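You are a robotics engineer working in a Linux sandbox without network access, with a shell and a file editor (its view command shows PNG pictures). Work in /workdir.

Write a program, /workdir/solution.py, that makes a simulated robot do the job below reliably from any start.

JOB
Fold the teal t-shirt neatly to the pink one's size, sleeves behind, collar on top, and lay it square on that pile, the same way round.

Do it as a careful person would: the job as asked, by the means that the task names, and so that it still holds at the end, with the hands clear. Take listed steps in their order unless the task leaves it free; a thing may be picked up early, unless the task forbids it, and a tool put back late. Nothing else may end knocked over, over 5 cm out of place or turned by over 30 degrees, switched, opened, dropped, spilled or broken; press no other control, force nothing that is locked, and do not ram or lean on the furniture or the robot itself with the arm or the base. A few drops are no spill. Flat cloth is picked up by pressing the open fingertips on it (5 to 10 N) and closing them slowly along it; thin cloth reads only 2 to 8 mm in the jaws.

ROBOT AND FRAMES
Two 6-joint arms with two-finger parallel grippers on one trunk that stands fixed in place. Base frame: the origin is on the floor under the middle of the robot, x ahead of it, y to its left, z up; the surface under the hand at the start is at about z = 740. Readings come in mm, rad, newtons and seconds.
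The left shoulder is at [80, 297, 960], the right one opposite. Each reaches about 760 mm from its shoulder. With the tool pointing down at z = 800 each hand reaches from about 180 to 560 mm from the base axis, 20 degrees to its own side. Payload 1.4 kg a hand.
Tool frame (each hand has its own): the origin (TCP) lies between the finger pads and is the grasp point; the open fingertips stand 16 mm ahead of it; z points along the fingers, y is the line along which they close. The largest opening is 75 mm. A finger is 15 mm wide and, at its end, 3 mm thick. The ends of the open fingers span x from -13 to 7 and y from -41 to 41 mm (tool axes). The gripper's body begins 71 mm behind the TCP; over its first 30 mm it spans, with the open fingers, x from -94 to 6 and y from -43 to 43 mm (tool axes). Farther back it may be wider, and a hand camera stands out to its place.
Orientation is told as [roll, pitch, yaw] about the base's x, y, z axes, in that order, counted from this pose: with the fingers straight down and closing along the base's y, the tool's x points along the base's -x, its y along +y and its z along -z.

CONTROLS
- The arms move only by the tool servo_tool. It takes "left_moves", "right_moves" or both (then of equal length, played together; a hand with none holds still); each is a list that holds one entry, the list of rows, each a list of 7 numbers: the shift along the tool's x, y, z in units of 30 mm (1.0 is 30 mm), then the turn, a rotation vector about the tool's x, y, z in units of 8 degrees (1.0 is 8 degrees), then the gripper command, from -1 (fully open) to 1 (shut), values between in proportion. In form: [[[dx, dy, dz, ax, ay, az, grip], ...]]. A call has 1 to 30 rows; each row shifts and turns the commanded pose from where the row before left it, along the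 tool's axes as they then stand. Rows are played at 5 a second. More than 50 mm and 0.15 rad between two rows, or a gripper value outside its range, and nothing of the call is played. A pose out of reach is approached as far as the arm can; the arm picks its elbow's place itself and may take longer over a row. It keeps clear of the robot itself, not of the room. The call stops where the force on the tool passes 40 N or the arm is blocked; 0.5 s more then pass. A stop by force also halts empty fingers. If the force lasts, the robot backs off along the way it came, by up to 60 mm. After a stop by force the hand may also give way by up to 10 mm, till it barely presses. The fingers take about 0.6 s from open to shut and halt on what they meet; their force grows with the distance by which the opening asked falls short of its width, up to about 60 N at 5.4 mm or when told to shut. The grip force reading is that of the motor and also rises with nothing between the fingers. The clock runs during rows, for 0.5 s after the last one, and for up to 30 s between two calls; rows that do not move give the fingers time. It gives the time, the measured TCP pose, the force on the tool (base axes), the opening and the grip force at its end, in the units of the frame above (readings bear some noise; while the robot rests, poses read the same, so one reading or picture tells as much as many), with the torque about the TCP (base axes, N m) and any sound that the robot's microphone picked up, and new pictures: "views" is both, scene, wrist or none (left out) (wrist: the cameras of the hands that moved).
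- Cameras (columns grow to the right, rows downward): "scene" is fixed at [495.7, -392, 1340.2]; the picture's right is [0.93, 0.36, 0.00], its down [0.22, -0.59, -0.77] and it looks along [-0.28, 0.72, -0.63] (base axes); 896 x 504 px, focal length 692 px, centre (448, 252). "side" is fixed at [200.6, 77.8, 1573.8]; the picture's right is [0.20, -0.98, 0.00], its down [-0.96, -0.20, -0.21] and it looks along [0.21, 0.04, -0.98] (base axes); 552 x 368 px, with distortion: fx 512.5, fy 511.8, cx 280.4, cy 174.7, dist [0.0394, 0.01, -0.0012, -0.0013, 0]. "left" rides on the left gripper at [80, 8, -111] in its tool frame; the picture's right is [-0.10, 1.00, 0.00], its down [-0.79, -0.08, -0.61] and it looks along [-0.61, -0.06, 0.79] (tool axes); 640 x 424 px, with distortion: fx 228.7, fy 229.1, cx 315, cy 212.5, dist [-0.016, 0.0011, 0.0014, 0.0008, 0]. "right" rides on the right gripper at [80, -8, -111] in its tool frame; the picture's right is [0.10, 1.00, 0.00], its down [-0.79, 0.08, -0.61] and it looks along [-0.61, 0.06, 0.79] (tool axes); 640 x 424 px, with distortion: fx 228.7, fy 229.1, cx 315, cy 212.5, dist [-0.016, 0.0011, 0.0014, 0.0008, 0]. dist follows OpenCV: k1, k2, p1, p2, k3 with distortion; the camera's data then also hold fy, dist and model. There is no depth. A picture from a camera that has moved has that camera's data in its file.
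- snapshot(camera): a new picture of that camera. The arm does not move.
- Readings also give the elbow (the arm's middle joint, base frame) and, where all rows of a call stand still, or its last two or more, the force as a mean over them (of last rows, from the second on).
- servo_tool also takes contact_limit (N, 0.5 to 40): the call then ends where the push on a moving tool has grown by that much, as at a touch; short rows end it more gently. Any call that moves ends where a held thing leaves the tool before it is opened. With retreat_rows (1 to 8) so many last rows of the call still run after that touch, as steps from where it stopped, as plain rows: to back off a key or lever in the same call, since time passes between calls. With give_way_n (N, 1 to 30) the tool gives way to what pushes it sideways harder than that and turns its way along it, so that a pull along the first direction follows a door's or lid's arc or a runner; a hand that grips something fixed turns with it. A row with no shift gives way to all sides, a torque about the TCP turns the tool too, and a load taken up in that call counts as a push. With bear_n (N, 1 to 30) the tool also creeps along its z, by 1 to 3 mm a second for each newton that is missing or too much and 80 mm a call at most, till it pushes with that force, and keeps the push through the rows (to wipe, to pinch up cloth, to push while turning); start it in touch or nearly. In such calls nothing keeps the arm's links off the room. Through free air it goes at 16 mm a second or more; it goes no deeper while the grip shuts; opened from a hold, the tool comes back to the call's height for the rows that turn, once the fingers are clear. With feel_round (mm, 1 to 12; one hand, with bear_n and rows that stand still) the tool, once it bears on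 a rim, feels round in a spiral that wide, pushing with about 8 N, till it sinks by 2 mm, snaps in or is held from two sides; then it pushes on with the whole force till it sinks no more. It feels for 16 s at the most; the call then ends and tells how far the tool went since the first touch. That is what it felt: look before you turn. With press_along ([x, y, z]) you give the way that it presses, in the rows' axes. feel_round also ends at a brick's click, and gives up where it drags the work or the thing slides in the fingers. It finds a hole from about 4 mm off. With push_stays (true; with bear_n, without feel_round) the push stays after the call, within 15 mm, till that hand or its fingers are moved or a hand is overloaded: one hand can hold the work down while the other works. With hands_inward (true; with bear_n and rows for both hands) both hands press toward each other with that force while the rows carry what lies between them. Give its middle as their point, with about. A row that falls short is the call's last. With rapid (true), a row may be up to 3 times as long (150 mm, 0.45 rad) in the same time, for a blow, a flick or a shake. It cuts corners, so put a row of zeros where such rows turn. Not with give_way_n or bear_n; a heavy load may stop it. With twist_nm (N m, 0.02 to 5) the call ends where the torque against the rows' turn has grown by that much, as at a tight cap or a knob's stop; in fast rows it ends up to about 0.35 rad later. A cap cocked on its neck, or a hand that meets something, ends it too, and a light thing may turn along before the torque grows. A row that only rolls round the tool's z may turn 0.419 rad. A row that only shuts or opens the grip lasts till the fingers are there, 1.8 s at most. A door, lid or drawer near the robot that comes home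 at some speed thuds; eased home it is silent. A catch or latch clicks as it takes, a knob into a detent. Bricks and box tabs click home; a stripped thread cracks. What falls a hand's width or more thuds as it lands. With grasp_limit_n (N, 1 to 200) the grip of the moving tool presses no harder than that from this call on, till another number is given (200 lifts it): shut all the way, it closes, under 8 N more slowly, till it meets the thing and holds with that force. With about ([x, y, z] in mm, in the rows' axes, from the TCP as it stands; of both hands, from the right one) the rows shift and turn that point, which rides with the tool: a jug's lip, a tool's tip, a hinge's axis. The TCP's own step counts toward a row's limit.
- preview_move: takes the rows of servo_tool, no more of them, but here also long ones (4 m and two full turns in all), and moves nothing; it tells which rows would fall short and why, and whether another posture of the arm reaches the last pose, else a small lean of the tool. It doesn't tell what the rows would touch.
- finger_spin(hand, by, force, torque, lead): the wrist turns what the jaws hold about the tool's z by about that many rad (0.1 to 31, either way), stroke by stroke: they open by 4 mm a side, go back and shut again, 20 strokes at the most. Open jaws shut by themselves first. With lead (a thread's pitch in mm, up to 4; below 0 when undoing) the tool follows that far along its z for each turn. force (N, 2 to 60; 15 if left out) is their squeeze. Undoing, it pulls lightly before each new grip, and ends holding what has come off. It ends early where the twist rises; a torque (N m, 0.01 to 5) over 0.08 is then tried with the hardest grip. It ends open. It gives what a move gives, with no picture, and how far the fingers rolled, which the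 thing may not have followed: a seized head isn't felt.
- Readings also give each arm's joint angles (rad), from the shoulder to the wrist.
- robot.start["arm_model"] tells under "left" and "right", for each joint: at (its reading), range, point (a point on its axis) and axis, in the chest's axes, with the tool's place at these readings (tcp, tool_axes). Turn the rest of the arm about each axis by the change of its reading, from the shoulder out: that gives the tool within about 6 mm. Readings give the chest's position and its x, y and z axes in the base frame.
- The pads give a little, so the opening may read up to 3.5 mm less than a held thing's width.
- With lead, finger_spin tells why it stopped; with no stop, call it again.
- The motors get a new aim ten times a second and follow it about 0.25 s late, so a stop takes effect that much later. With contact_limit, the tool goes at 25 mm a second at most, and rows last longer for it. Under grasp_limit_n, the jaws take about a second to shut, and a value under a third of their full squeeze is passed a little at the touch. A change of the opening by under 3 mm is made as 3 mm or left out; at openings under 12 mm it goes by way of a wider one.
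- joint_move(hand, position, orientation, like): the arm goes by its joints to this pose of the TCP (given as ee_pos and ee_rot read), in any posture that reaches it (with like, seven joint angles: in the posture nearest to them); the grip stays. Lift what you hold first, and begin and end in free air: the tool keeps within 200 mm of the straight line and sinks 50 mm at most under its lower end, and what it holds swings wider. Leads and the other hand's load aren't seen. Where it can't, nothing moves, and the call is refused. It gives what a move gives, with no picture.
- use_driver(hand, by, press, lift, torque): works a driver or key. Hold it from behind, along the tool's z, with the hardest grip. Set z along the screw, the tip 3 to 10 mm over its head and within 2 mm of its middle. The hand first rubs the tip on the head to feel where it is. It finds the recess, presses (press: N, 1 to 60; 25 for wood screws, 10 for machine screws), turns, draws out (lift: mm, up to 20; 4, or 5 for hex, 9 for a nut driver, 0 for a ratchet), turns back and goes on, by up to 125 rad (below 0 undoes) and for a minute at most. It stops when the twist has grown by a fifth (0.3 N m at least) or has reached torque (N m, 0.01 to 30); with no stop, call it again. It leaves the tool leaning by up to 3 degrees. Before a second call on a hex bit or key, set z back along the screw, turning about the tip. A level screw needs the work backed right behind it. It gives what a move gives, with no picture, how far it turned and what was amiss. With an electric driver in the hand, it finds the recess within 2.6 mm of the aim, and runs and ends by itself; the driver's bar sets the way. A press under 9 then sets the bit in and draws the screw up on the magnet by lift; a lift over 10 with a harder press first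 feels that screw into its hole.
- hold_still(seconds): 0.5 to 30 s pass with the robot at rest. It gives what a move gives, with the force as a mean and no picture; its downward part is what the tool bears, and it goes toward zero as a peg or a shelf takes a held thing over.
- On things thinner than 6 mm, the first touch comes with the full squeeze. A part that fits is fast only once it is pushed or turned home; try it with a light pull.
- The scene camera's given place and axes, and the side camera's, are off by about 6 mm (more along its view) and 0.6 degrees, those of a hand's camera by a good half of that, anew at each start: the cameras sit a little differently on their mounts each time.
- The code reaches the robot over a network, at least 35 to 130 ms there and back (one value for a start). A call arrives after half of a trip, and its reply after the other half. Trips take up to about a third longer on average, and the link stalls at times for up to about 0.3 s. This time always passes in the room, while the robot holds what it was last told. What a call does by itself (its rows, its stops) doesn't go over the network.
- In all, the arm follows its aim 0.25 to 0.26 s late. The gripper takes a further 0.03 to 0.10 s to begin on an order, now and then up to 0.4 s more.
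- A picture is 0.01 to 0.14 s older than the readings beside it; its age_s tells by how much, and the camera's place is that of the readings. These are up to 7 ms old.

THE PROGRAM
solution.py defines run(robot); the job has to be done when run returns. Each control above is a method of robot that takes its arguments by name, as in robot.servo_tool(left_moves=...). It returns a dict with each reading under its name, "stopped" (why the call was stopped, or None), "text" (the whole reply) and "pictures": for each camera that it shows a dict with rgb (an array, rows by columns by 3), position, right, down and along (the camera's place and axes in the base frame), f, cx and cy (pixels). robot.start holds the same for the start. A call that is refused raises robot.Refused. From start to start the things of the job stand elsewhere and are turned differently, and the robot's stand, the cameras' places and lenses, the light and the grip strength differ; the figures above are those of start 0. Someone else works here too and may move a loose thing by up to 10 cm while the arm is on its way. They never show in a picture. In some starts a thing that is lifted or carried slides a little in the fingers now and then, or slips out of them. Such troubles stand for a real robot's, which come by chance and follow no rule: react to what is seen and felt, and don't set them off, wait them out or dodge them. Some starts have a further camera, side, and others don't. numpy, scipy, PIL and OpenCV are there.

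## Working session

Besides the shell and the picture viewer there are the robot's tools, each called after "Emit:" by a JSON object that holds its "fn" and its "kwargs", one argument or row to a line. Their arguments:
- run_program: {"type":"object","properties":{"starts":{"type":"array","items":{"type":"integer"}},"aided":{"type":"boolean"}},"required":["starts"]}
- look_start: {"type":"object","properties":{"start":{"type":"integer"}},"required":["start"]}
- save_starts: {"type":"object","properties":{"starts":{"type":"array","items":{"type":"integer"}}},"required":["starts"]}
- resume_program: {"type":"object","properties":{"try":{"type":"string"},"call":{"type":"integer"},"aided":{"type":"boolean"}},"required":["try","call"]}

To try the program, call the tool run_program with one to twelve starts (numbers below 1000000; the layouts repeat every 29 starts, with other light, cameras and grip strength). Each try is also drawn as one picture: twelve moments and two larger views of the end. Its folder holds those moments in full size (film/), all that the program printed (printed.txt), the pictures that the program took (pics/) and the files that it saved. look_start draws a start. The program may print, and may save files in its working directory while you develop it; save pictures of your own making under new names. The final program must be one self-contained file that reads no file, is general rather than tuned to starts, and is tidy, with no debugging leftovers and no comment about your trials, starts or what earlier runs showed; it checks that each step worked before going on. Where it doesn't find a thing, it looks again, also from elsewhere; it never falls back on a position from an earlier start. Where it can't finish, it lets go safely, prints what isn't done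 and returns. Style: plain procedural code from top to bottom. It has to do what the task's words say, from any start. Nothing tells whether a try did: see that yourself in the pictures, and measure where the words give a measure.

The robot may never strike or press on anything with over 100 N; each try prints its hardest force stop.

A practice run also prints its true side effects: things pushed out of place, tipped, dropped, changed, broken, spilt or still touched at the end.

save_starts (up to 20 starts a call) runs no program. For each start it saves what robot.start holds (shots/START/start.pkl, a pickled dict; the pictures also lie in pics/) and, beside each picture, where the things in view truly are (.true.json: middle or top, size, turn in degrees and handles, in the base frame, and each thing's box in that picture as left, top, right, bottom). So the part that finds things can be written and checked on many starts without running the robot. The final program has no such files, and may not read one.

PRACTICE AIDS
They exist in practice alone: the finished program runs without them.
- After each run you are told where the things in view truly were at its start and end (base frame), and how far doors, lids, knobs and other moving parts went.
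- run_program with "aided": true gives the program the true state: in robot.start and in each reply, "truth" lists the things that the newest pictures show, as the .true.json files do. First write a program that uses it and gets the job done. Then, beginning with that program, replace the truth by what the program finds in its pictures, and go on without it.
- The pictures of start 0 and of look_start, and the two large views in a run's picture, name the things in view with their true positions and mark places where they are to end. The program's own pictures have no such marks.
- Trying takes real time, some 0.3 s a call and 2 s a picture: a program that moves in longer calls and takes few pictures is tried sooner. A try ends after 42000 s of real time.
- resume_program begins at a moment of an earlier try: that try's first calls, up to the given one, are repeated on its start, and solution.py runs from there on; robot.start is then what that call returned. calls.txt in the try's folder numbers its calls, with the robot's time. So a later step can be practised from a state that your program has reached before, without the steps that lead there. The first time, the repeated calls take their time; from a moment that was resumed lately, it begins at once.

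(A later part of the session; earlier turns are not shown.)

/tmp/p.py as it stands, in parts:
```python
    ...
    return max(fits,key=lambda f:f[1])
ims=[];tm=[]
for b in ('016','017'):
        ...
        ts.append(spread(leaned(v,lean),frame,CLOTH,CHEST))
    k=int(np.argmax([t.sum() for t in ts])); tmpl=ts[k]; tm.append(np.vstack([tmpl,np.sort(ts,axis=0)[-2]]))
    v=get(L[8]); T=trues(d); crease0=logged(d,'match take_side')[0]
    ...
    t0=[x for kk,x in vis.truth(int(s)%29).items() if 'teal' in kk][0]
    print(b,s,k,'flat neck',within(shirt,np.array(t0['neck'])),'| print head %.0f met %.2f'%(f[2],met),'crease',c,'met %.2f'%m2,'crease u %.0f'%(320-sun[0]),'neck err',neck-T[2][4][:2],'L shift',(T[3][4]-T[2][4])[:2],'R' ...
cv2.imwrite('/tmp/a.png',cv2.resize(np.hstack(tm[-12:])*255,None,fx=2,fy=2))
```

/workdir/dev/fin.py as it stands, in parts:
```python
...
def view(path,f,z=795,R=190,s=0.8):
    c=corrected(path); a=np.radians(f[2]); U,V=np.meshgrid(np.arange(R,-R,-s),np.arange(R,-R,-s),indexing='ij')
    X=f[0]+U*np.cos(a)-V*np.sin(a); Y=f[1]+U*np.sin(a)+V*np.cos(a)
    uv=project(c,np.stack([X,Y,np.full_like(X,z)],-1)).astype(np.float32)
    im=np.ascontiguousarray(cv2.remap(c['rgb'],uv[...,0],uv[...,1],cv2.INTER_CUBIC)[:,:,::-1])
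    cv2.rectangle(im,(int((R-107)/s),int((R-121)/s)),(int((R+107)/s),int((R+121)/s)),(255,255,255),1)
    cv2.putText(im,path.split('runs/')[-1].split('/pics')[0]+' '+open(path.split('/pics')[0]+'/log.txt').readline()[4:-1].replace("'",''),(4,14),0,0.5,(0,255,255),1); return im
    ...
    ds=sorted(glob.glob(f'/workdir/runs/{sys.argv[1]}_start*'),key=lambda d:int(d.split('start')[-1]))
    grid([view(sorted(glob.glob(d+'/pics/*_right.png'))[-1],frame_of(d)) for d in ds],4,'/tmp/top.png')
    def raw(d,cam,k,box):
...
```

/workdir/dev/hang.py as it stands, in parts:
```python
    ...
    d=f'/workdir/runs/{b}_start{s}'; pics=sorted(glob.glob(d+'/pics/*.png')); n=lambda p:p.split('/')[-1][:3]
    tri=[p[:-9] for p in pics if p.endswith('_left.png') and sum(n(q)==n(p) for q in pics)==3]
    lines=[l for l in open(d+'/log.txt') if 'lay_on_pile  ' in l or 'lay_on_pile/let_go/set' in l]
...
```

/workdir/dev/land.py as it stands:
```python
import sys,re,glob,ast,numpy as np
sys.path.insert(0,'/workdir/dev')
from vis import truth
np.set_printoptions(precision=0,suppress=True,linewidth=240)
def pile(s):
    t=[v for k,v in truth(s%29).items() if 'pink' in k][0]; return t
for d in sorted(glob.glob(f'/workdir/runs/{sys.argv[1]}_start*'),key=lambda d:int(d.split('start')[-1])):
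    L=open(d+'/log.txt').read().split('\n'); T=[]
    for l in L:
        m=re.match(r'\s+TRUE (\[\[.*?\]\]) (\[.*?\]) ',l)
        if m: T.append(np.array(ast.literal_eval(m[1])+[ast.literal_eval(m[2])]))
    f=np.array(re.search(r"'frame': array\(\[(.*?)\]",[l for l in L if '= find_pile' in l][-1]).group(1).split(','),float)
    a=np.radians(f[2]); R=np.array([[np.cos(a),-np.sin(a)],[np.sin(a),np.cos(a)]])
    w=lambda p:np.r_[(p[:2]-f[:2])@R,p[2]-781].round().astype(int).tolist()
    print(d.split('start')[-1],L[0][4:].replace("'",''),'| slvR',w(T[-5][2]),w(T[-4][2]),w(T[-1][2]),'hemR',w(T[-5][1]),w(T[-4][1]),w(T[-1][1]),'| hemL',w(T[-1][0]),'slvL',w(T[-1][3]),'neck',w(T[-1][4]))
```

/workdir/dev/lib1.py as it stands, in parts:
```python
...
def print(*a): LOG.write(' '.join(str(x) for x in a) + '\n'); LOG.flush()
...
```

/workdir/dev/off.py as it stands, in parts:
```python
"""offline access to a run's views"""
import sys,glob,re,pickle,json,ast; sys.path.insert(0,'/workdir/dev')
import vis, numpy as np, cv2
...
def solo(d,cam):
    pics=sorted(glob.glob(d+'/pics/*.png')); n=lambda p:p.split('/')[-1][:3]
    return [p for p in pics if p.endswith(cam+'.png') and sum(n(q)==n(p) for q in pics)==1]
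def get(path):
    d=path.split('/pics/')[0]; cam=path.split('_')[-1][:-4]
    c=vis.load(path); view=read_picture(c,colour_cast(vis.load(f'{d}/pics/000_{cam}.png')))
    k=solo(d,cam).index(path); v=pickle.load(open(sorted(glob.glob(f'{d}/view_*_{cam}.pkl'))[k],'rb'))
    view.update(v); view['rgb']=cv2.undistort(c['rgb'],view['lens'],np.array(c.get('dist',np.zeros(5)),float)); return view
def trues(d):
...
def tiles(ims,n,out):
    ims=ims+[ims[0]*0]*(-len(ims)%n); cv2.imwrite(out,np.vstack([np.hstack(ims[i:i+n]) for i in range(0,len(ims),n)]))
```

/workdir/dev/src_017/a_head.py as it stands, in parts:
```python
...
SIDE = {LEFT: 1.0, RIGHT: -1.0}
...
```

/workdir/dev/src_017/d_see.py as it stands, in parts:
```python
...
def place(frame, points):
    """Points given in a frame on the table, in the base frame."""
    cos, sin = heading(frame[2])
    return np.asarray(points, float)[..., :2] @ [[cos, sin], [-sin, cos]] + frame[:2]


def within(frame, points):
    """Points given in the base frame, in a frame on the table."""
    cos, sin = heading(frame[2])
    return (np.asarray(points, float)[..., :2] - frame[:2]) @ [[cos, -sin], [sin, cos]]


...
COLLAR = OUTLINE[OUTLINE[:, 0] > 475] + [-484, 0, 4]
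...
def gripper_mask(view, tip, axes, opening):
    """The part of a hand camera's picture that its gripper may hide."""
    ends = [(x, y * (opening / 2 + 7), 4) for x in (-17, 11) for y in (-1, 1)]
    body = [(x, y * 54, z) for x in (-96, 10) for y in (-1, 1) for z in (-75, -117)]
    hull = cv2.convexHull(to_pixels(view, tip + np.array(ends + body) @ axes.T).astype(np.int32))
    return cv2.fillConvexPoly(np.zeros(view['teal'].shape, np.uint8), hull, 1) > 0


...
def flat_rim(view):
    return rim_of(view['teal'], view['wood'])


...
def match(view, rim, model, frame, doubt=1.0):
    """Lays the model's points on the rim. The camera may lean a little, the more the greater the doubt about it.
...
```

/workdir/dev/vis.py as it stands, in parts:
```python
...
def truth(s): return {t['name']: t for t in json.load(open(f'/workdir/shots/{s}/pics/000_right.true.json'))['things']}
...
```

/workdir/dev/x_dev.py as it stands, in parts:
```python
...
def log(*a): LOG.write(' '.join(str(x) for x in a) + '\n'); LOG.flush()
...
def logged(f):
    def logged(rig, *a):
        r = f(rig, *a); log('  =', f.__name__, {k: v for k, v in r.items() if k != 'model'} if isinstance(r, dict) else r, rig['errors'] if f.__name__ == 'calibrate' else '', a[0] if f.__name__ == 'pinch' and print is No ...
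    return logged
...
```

View /tmp/a.png

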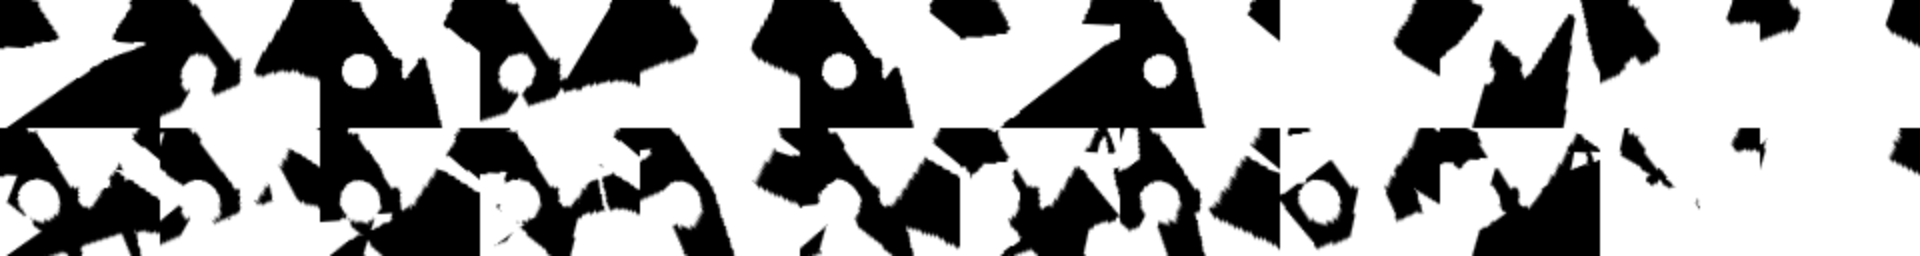

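```bash
cd /workdir; python3 - <<'E'
s=open('dev/off.py').read()
s=s.replace("view.update(v); view['rgb']","view.update(v); mask(view,cam); view['rgb']")
s=s.replace("def get(path):","""def mask(view,cam):
    if cam not in HANDS: return
    k=SIDE[cam]; C=np.array([[-0.10*k,1,0],[-0.79,-0.08*k,-0.61],[-0.61,-0.06*k,0.79]])
    view['free']=~gripper_mask(view,view['pivot'],view['axes'].T@C,22)
def get(path):""")
open('dev/off.py','w').write(s)
E
sed -i 's/np.hstack(tm\[-12:\])\*255/(np.hstack(tm[-12:])*255).astype(np.uint8)/' /tmp/p.py; python3 /tmp/p.py | cut -c1-170
```

```text
016 1 7 flat neck [483.4   2.8] | print head 3 met 0.97 crease [289.2 -52.8   0.9] met 0.77 crease u 256 neck err [ -2.6 -10.3] L shift [-1.  5.] R [-5. 27.]
016 2 7 flat neck [484.4  -1.4] | print head 2 met 0.96 crease [284.7 -25.8  -0.3] met 0.86 crease u 257 neck err [ -4.9 -12.6] L shift [-1.  4.] R [-14.  25.]
016 4 7 flat neck [488.  -10.6] | print head 5 met 0.95 crease [287.9  15.6   1.9] met 0.75 crease u 260 neck err [-4.1  4.5] L shift [-3.  5.] R [-5. 34.]
016 7 3 flat neck [480.1  -1.5] | print head 4 met 0.96 crease [287.2 -53.1   1.8] met 0.77 crease u 256 neck err [ 0.3 -7.4] L shift [0. 5.] R [-10.  29.]
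016 8 7 flat neck [483.8  -6.7] | print head 3 met 0.95 crease [282.4  44.6  -0.2] met 0.88 crease u 256 neck err [-6.8 -7.4] L shift [0. 4.] R [-7. 34.]
016 11 7 flat neck [494.5  -5.5] | print head 4 met 0.97 crease [290.5 -10.5   1.6] met 0.88 crease u 254 neck err [-9.9 -7.4] L shift [0. 5.] R [-10.  37.]
016 12 3 flat neck [487.3   7.2] | print head 1 met 0.96 crease [287.5   0.9  -0.1] met 0.75 crease u 259 neck err [ -6.8 -15.6] L shift [-1.  6.] R [-4. 44.]
016 13 7 flat neck [486.9  -1.9] | print head 3 met 0.97 crease [284.9  13.4  -1.4] met 0.84 crease u 253 neck err [ -8.1 -12.3] L shift [-1.  5.] R [-11.  34.]
016 21 3 flat neck [489.9   1.6] | print head 3 met 0.95 crease [277.1 -28.4   1. ] met 0.76 crease u 257 neck err [-8.8 -8.8] L shift [-2.  5.] R [-8. 30.]
016 27 7 flat neck [490.   -2.6] | print head 5 met 0.94 crease [284.5 -32.7   1. ] met 0.77 crease u 262 neck err [-16.9  -5.6] L shift [-1.  5.] R [-8. 41.]
017 1 7 flat neck [483.4   2.7] | print head 2 met 0.96 crease [294.  -35.5   0.1] met 0.76 crease u 258 neck err [-1.9 -8.5] L shift [-3.  4.] R [-6. 33.]
017 2 3 flat neck [484.4  -1.5] | print head 3 met 0.93 crease [291.3 -51.7   2.7] met 0.77 crease u 255 neck err [ -5.5 -11.4] L shift [-2.  4.] R [-11.  33.]
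017 4 7 flat neck [488.  -10.6] | print head 2 met 0.96 crease [295.7  19.3  -1. ] met 0.76 crease u 257 neck err [-5.7 -2.7] L shift [-1.  5.] R [-11.  27.]
017 7 3 flat neck [480.2  -1.7] | print head 4 met 0.96 crease [296.1 -56.1   1.7] met 0.77 crease u 253 neck err [ 1.2 -8.3] L shift [-3.  4.] R [-7. 27.]
017 8 7 flat neck [483.8  -6.5] | print head 3 met 0.95 crease [286.6  35.8   0.7] met 0.86 crease u 257 neck err [-10.9   1. ] L shift [-2.  3.] R [-9. 31.]
017 11 7 flat neck [494.5  -5.6] | print head 4 met 0.97 crease [299.1 -16.4   0.8] met 0.88 crease u 255 neck err [-11.7  -9.7] L shift [-1.  4.] R [-12.  33.]
017 12 3 flat neck [487.3   7.2] | print head 2 met 0.97 crease [296.9   2.3   1.1] met 0.76 crease u 257 neck err [ -6.7 -15.4] L shift [-2.  5.] R [-4. 33.]
017 13 7 flat neck [487.   -2.1] | print head 3 met 0.97 crease [297.   11.4   0.5] met 0.88 crease u 251 neck err [ -6.1 -10.2] L shift [-4.  6.] R [-9. 33.]
017 17 3 flat neck [484.2  -9. ] | print head 2 met 0.95 crease [290.    7.    0.4] met 0.76 crease u 260 neck err [-5.6  2.1] L shift [-4.  9.] R [-3. 33.]
017 21 3 flat neck [489.9   1.6] | print head 3 met 0.95 crease [294.9 -23.9   1.4] met 0.77 crease u 256 neck err [-11.6  -7. ] L shift [-4.  5.] R [-8. 35.]
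017 22 7 flat neck [474.4   3.4] | print head 5 met 0.97 crease [293.6 -48.8   2.4] met 0.79 crease u 254 neck err [  3.6 -12.7] L shift [-3.  6.] R [-11.  38.]
017 27 7 flat neck [490.   -2.5] | print head 6 met 0.94 crease [294.3 -43.4   1.2] met 0.78 crease u 262 neck err [-18.1  -5.2] L shift [-3.  4.] R [-9. 32.]
```

View /tmp/a.png

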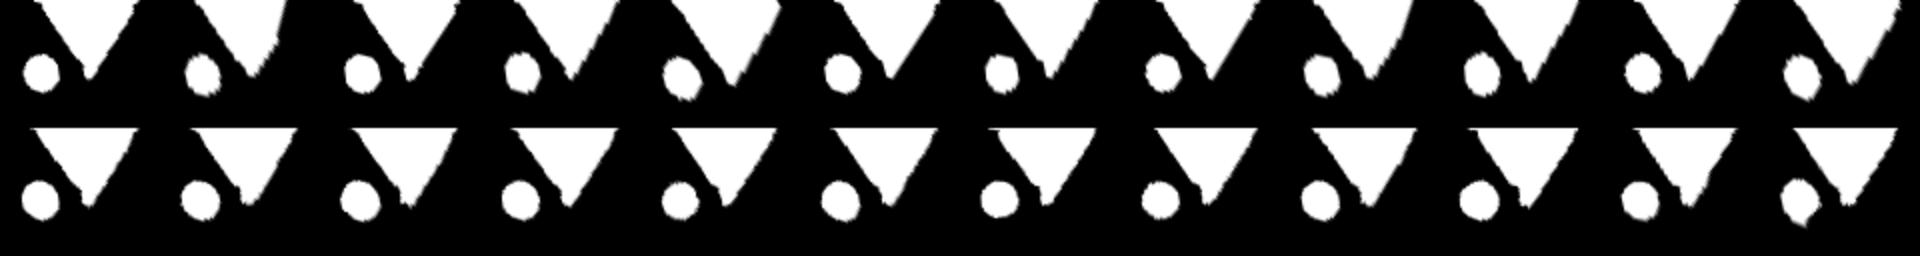

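```bash
cd /workdir; python3 - <<'E'
s=open('/tmp/p.py').read()
s=s.replace("tmpl=ts[k];","tmpl=np.sort(ts,axis=0)[-2];")
a=s.index("    print(b,s,k"); 
s=s[:a]+'''    off=np.array(t0['neck'][:2])-place(shirt,(484,0))
    n0=place(f,(484,0)); pri=np.r_[n0+[-8,20],f[2]-2]
    vr=get(R[-4] if False else [p for p in R if int(p.split('/')[-1][:3])>int(L[8].split('/')[-1][:3])][0])
    found,_,m3=match(vr,flat_rim(vr),COLLAR,pri,0.3)
    tr=T[-6][4][:2]-off
    res.append(np.r_[n0-(T[2][4][:2]-off),pri[:2]-tr,found[:2]-tr,found[2],100*m3]); print(b,s,res[-1])
print(np.mean(res,0),np.std(res,0))
'''
s=s.replace("ims=[];tm=[]","res=[];tm=[]")
open('/tmp/p2.py','w').write(s)
E
python3 /tmp/p2.py | cut -c1-170
```

```text
016 1 [ -3.4  -1.6  -5.4 -13.6   1.9 -19.3  -2.9  99.6]
016 2 [ -4.7  -5.4   2.3 -14.4   3.3 -13.3  -1.   92.4]
016 4 [ -0.6   2.2  -0.6 -16.8   7.8  -9.7  -2.8  65.9]
016 7 [ -3.8  -5.   -1.8 -19.    1.3 -17.5   0.8  87.9]
016 8 [ -1.8   3.9  -2.8 -14.1  -1.5 -24.7  -1.9  95.6]
016 11 [  0.3  -6.7   2.3 -28.7   1.  -27.    0.6  95.4]
016 12 [ -3.6  -3.1  -6.6 -33.1   3.5 -27.7  -0.9  70.6]
016 13 [ -5.3  -2.2  -1.3 -21.2  -0.5 -19.2  -0.8  81.7]
016 21 [ -3.4   5.   -1.4 -10.    3.7  -5.1  -0.8  68.1]
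016 27 [ -7.3   0.7  -6.3 -25.3   3.6 -30.   -0.7  87.1]
017 1 [ -2.6  -2.8  -1.6 -19.8   3.3 -18.   -6.   71.7]
017 2 [ -5.3  -5.2  -0.3 -22.2   6.7 -26.   -0.2  87.7]
017 4 [ -1.7  -2.8  12.3 -30.8   6.5 -20.9  -1.7  75.5]
017 7 [ -4.8  -3.6  -2.8 -14.6   3.2 -19.4   0.4 100. ]
017 8 [ -5.4   1.1   5.6 -24.9   3.3 -24.1  -1.1  83. ]
017 11 [  0.5  -9.3  14.5 -39.3  -0.  -21.1   0.6  92.7]
017 12 [ -3.6  -0.9  -5.6 -18.9   5.7 -25.8  -3.1  64. ]
017 13 [ -3.4  -3.2   1.6 -22.2  -0.7 -21.3  -1.2  99. ]
017 17 [ -3.8   2.2  -4.8 -19.8   5.4 -30.9  -2.6  70.5]
017 21 [ -6.2   5.7  -2.2 -14.3   0.4 -25.1  -1.9  98.2]
017 22 [ -6.5   2.9  -0.5 -21.1  -0.1 -22.3   0.5  93.2]
017 27 [ -8.6   3.4  -4.6 -12.6   4.5 -24.   -0.5  99.6]
[ -3.9  -1.1  -0.5 -20.8   2.8 -21.5  -1.2  85.4] [ 2.3  4.   5.3  7.1  2.6  6.1  1.6 12.1]
```

```bash
cd /workdir; python3 - <<'E'
s=open('/tmp/p2.py').read()
a=s.index("    res.append")
s=s[:a]+'''    Ls=open(d+'/log.txt').read().split('\\n')
    tips=lambda h:[np.array(re.search(r'\\[(.*?)\\]',l)[1].split(),float) for l in Ls if 'take_side/pinch/set_fingers' in l and ' %s ['%h in l]
    ws=lambda h:[float(re.search(r' w ([\\d.]+)',l)[1]) for l in Ls if 'take_side/pinch/set_fingers' in l and ' %s ['%h in l]
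    l,r=tips('l')[0],tips('r')[-1]
    print(s,'L from crease %.0f'%within(c,l)[0],'in shirt',within(f,l),ws('l'),'R from collar',within(np.r_[found[:2],c[2]],r),ws('r'),'pile',logged(d,'measure find_pile')[-1])
'''
s=s.replace("('016','017')","('017',)")
open('/tmp/p3.py','w').write(s)
E
python3 /tmp/p3.py | cut -c1-170; python3 dev/land.py 017 | cut -c1-230
```

```text
1 L from crease 7 in shirt [267.1 104.1] [5.5] R from collar [-35.9 104.4] [5.8] pile [ 324.6 -354.8    2.1]
2 L from crease 6 in shirt [264.8 104.3] [3.8] R from collar [-46.5 103.6] [6.5] pile [ 349.3 -346.6    6.1]
4 L from crease 6 in shirt [269.  106.7] [3.0, 21.9, 5.7] R from collar [-31.2 104.7] [4.8] pile [ 385.8 -298.2   -5.6]
7 L from crease 12 in shirt [270.7 100. ] [3.8] R from collar [-35.1 107.3] [5.3] pile [ 395.5 -353.8    2.3]
8 L from crease 15 in shirt [268.3 100.8] [2.9, 22.0, 5.5] R from collar [-31.4  99.7] [4.6] pile [ 400.  -263.8    0.2]
11 L from crease 3 in shirt [258.2 101.9] [3.2, 22.2, 6.5] R from collar [-38.3  99. ] [4.0] pile [ 373.3 -291.7    4.6]
12 L from crease 6 in shirt [265.9 105.8] [4.2] R from collar [-22.6 103.5] [4.2] pile [ 305.6 -299.6    1.8]
13 L from crease 7 in shirt [263.3 124.8] [4.2] R from collar [-38.  103.2] [4.9] pile [ 494.3 -290.4    6.9]
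17 L from crease 8 in shirt [272.2 147. ] [3.9] R from collar [-36.1 154.2] [4.6] pile [ 431.3 -308.2  -10.4]
21 L from crease 6 in shirt [267.2 107.2] [5.2] R from collar [-37.5 105.4] [5.6] pile [ 392.4 -347.5   13.6]
22 L from crease 7 in shirt [265.8 101.3] [5.1] R from collar [-36.3 104.7] [5.3] pile [ 339.9 -336.1   10. ]
27 L from crease 13 in shirt [275.7 103.1] [3.9] R from collar [-38.  102.7] [5.1] pile [ 454.7 -307.9    2.2]
1 {} | slvR [-20, 59, 60] [-16, 42, 4] [-16, 42, 1] hemR [82, 102, 132] [92, -10, 6] [92, -10, 2] | hemL [117, 72, 4] slvL [48, 3, 3] neck [108, 13, 3]
2 {SPAN: {left: 8, right: 183}} | slvR [15, 50, 55] [4, 46, 6] [5, 47, 2] hemR [100, 85, 133] [96, -16, 2] [96, -16, 2] | hemL [119, 85, 1] slvL [49, -1, 7] neck [113, 17, 5]
4 {STRETCH: 10} | slvR [-36, 31, 72] [-42, 13, 3] [-42, 13, 1] hemR [77, 80, 127] [74, -29, 2] [73, -28, 2] | hemL [104, 53, 2] slvL [0, -23, 7] neck [103, -3, 7]
7 {STRETCH: 10} | slvR [-10, 43, 53] [-26, 36, 3] [-26, 36, 1] hemR [81, 95, 122] [76, -10, 2] [75, -10, 2] | hemL [110, 75, 2] slvL [27, -7, 3] neck [104, 2, 7]
8 {SPAN: {left: 14, right: 195}} | slvR [-6, 34, 68] [1, 17, 5] [2, 18, 1] hemR [70, 104, 135] [84, -17, 2] [85, -15, 2] | hemL [110, 58, 2] slvL [13, -17, 15] neck [120, 13, 4]
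11 {SPAN: {left: 2, right: 195}} | slvR [-20, 41, 65] [-14, 17, 1] [-14, 17, 1] hemR [29, 137, 124] [39, 12, 4] [37, 13, 2] | hemL [98, 39, 2] slvL [52, 29, 2] neck [115, 6, 5]
12 {SPAN: {left: 8, right: 207}} | slvR [15, 50, 59] [13, 36, 6] [13, 36, 1] hemR [103, 94, 144] [108, -22, 2] [109, -22, 2] | hemL [128, 48, 1] slvL [47, -16, 14] neck [118, 25, 10]
13 {} | slvR [17, 51, 41] [28, 37, 3] [28, 37, 1] hemR [76, 102, 112] [95, -16, 2] [95, -16, 2] | hemL [111, 90, 2] slvL [27, -7, 21] neck [121, 4, 5]
17 {} | slvR [-28, 36, 17] [-42, 64, 2] [-42, 64, 1] hemR [71, 80, 84] [66, 22, 13] [64, 28, 7] | hemL [98, 102, -5] slvL [27, -1, 11] neck [90, -38, 6]
21 {} | slvR [10, 51, 59] [5, 38, 3] [5, 38, 1] hemR [98, 98, 133] [101, -5, 2] [100, -5, 2] | hemL [129, 71, -2] slvL [46, -9, 5] neck [126, 13, 10]
22 {} | slvR [-4, 52, 53] [-2, 43, 6] [-2, 44, 1] hemR [81, 86, 122] [85, -12, 2] [84, -12, 2] | hemL [106, 95, 2] slvL [32, 14, 9] neck [108, 17, 6]
27 {} | slvR [15, 35, 61] [6, 40, 4] [6, 40, 1] hemR [99, 70, 135] [104, -34, 2] [104, -34, 2] | hemL [115, 69, 2] slvL [30, -8, 7] neck [122, 11, 5]
```

```bash
cd /workdir; cat > /tmp/q.py <<'E'
import sys; sys.path.insert(0,'/workdir/dev')
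from off import *
ims=[]
for s in sys.argv[2].split(','):
    d=f'/workdir/runs/{sys.argv[1]}_start{s}'; pics=sorted(glob.glob(d+'/pics/*.png')); n=lambda p:p.split('/')[-1][:3]
    tri=[p[:-9] for p in pics if p.endswith('_left.png') and sum(n(q)==n(p) for q in pics)==3]
    for p in (tri[-3]+'_left.png',tri[-3]+'_right.png',tri[-3]+'_scene.png',tri[-2]+'_left.png'):
        im=cv2.resize(cv2.imread(p),(480,318),interpolation=cv2.INTER_AREA); cv2.putText(im,s,(4,18),0,0.7,(0,255,255),2); ims.append(im)
tiles(ims,4,'/tmp/a.png')
E
python3 /tmp/q.py 017 1,13,21; python3 - <<'E'
import sys; sys.path.insert(0,'/workdir/dev')
import vis
for s in (0,5): print([ (k,v) for k,v in vis.truth(s).items() if 'pink' in k])
E
```

```text
[('folded pink t-shirt', {'name': 'folded pink t-shirt', 'centre': [334.0, -323.0, 771.0], 'size': [215.0, 244.0, 21.0], 'yaw': -90.0, 'tilt': 0, 'foot_top_z': [761.0, 781.0], 'box': [-14, 21, 196, 212]})]
[('folded pink t-shirt', {'name': 'folded pink t-shirt', 'centre': [339.0, -323.0, 771.0], 'size': [215.0, 244.0, 21.0], 'yaw': -100.0, 'tilt': 0, 'foot_top_z': [761.0, 781.0], 'box': [-14, -7, 218, 202]})]
```

View /tmp/a.png

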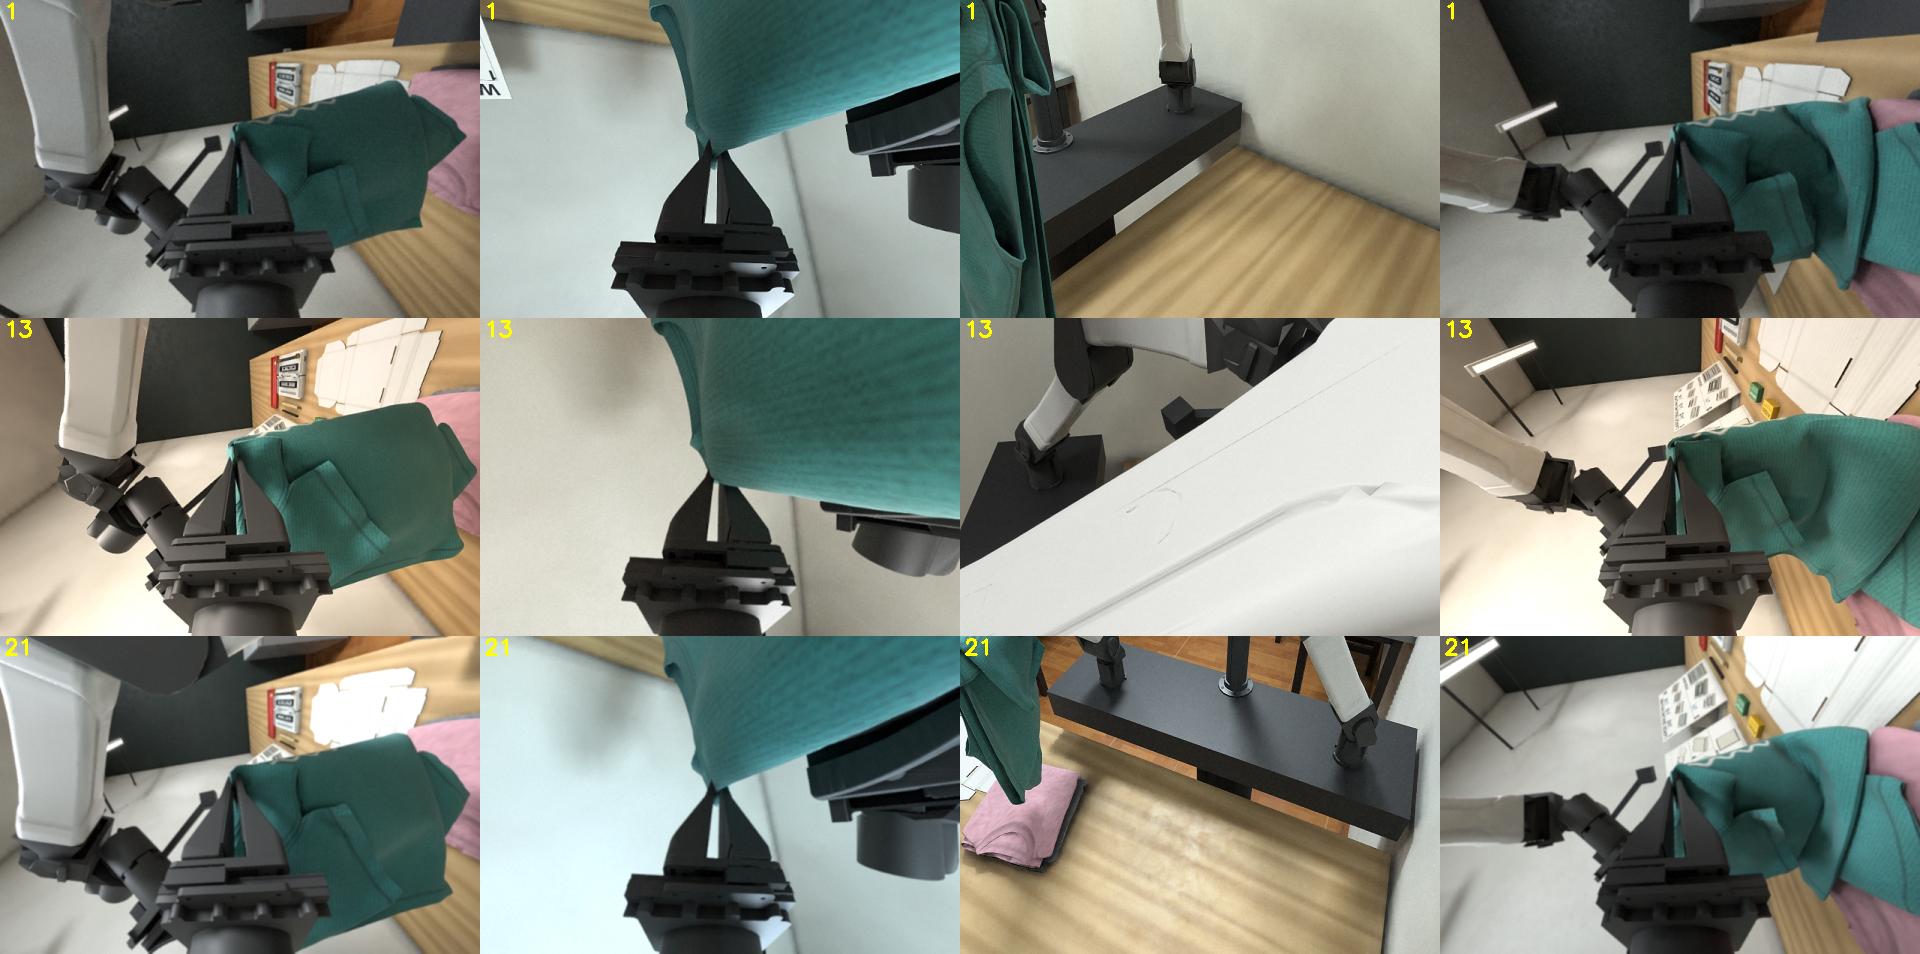

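```bash
cd /workdir; cp -r src dev/src_017b; cat dev/dry3.py; python3 - <<'E'
import sys; sys.path.insert(0,'/workdir/dev')
import vis
for s in range(29):
    t=vis.truth(s); p=[v for k,v in t.items() if 'pink' in k][0]; c=[v for k,v in t.items() if 'teal' in k][0]
    print(s,p['centre'][:2],p['yaw']+90,c['neck'][:2],end=' | ')
E
```

```text
"""Dry run with drawn pictures: code paths, row limits, reach, rough clearance."""
import sys, os, pickle, json, traceback, numpy as np, cv2
from scipy.spatial.transform import Rotation as Rot
os.environ['DRY']=sys.argv[1]
ns={}; exec(open('/workdir/solution.py').read(), ns)
k={}
for f in ('base','kin','clear'): exec(open(f'/workdir/dev/{f}.py').read(),k)
place,SHIRT=ns['place'],ns['SHIRT']
def col(t,g): return tuple(float(x) for x in ((g+6)*np.exp([t[0],0,t[1]])-6))
def rect(a,b): return np.array([(-a,-b),(a,-b),(a,b),(-a,b)],float)
class Fake:
    class Refused(Exception): pass
    def __init__(s,n):
        s.start=pickle.load(open(f'/workdir/shots/{n}/start.pkl','rb')); T={t['name']:t for t in json.load(open(f'/workdir/shots/{n}/pics/000_scene.true.json'))['things']+json.load(open(f'/workdir/shots/{n}/pics/000_right.true.json'))['things']}
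        t=T['teal t-shirt']; oc=np.array(t['own_corners'])[:,:2]; o=(oc[0]+oc[1])/2; u=np.array(t['neck'][:2])-o
        s.teal=(place(np.r_[o,np.degrees(np.arctan2(u[1],u[0]))],SHIRT),742); p=T['folded pink t-shirt']; s.pile=np.r_[p['centre'][:2],(p['yaw']+90+90)%180-90]
        s.wall=s.teal[0][:,1].max()+10; s.r=dict(s.start); s.r['text']=''; s.mount={}; s.worst={}
        for h in ('left','right'):
            c=s.start['pictures'][h]; p,R=k['pose'](s.start,h); s.mount[h]=(R.T@(np.array(c['position'])-p),np.array([c['right'],c['down'],c['along']])@R)
        s.start['pictures']={c:s.draw(c) for c in s.start['pictures']}
    def draw(s,camera):
        c=dict(s.start['pictures'][camera]); c['dist']=[0]*5
        if camera in s.mount:
            p,R=k['pose'](s.r,camera); c['position']=p+R@s.mount[camera][0]; c['right'],c['down'],c['along']=s.mount[camera][1]@R.T
        A=np.array([c['right'],c['down'],c['along']]); H,W=c['rgb'].shape[:2]; im=np.zeros((H,W,3),np.uint8); im[:]=col((.18,-.3),140)
        yy,xx=np.mgrid[:H,:W]; rays=np.dstack([(xx-c['cx'])/c['f'],(yy-c['cy'])/c.get('fy',c['f']),np.ones((H,W))])@A
        for (poly,z),t in sorted((((place(s.pile,rect(122,107.5)),771),(.25,.06)),(s.teal,(-.57,-.02))),key=lambda a:a[0][1]):
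            P=np.array(c['position'])+rays*((z-c['position'][2])/np.minimum(rays[...,2:],-1e-3)); m=np.zeros((1600,2000),np.uint8); cv2.fillPoly(m,[((poly+[0,1000])[:,::-1]).round().astype(np.int32)],1)
            im[m[np.clip(P[...,0].round(),0,1599).astype(int),np.clip(P[...,1].round()+1000,0,1999).astype(int)]>0]=col(t,130)
        c['rgb']=im; return c
    def snapshot(s,camera):
        return dict(s.r,pictures={camera:s.draw(camera)})
    def preview_move(s,**kw): return dict(text='')
    def hold_still(s,**kw): return s.r
    def servo_tool(s,**kw):
        r=dict(s.r); st=ns['stage'](); P={}; json.dumps(kw); n=len((kw.get('left_moves') or kw.get('right_moves'))[0]); assert 0<n<=30
        for h in('left','right'):
            p,R=k['pose'](r,h); P[h]=[(p,R)]*n
            if h+'_moves' not in kw: continue
            rows=np.array(kw[h+'_moves'][0]); assert len(rows)==n; P[h]=[]
            for row in rows:
                assert np.linalg.norm(row[:3])*30<=50 and np.linalg.norm(row[3:6])*np.radians(8)<=0.15, (st,row)
                p=p+R@row[:3]*30; R=R@Rot.from_rotvec(row[3:6]*np.radians(8)).as_matrix(); P[h].append((p,R))
            if 'bear_n' in kw: p[2]=742-16*R[2,2]
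            r[h+'_ee_pos']=p.tolist(); r[h+'_ee_rot']=Rot.from_matrix(R@k['R0']).as_euler('xyz').tolist(); r[h+'_grip_width']=max(5,(1-row[6])*37.5)
        hands=[h for h in P if h+'_moves' in kw]
        g=[k['arm_gap'](a,b) for a,b in zip(P['left'],P['right'])]; m={h[0]:round(float(min(k['margin'](h,*x) for x in P[h])),2) for h in hands}; b={h[0]:round(min(k['body_gap'](h,*x) for x in P[h])) for h in hands}
        w=max(k['wall_y']('left',*x) for x in P['left']); lean={h[0]:round(np.degrees(np.arccos(np.clip(-P[h][-1][1][2,2],-1,1)))) for h in hands}
        bad=min(g)<25 or min(m.values())<-0.01 or min(b.values())<0 or w>s.wall
        if bad or len(sys.argv)>2: print(sys.argv[1],'%-28s rows %d gap %.0f@%d'%(st,n,min(g),np.argmin(g)),'margin',m,'body',b,'wall %.0f'%w,'lean',lean,'<<<' if bad else '')
        fr=sys._getframe()
        loc={}
        while fr: loc.setdefault(fr.f_code.co_name,fr.f_locals); fr=fr.f_back
        if st.startswith('halve'): s.teal=(place(loc['halve']['crease'],np.array([(0,182)]+[(u-253,v) for u,v in SHIRT if u>253]+[(0,-182)])),744)
        if st=='take_side' and hands==['left']: s.teal=(s.teal[0]+[-8,20],744)
        if st.startswith('lay_on_pile/let_go'): s.teal=(place(s.pile,rect(122,107)),792)
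        r['clock']+=n*0.2+0.6; r['pictures']={}; s.r=r; return r
f=Fake(int(sys.argv[1])%29); ns['run'](f); print(sys.argv[1],'time %.0f'%f.r['clock'])
0 [334.0, -323.0] 0.0 [713.0, 127.0] | 1 [324.0, -346.0] 0.0 [656.0, 132.0] | 2 [348.0, -340.0] 4.0 [699.0, 125.0] | 3 [388.0, -301.0] -10.0 [675.0, 197.0] | 4 [391.0, -301.0] -7.0 [665.0, 138.0] | 5 [339.0, -323.0] -10.0 [671.0, 95.0] | 6 [360.0, -296.0] -10.0 [673.0, 121.0] | 7 [391.0, -349.0] 1.0 [658.0, 138.0] | 8 [404.0, -269.0] -2.0 [730.0, 200.0] | 9 [391.0, -296.0] -12.0 [708.0, 150.0] | 10 [405.0, -330.0] 8.0 [663.0, 123.0] | 11 [379.0, -293.0] 2.0 [686.0, 151.0] | 12 [310.0, -289.0] 0.0 [671.0, 95.0] | 13 [500.0, -288.0] 6.0 [697.0, 189.0] | 14 [374.0, -306.0] 9.0 [696.0, 144.0] | 15 [359.0, -287.0] -7.0 [658.0, 184.0] | 16 [312.0, -311.0] 0.0 [704.0, 117.0] | 17 [433.0, -314.0] -11.0 [697.0, 126.0] | 18 [388.0, -283.0] 5.0 [712.0, 166.0] | 19 [335.0, -276.0] -10.0 [671.0, 95.0] | 20 [441.0, -340.0] 4.0 [711.0, 133.0] | 21 [396.0, -340.0] 12.0 [671.0, 95.0] | 22 [335.0, -330.0] 9.0 [706.0, 117.0] | 23 [420.0, -300.0] 3.0 [697.0, 119.0] | 24 [334.0, -294.0] -5.0 [659.0, 122.0] | 25 [442.0, -330.0] -7.0 [748.0, 118.0] | 26 [360.0, -336.0] 14.0 [671.0, 95.0] | 27 [463.0, -305.0] 1.0 [769.0, 167.0] | 28 [460.0, -272.0] -1.0 [716.0, 177.0] | 
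```

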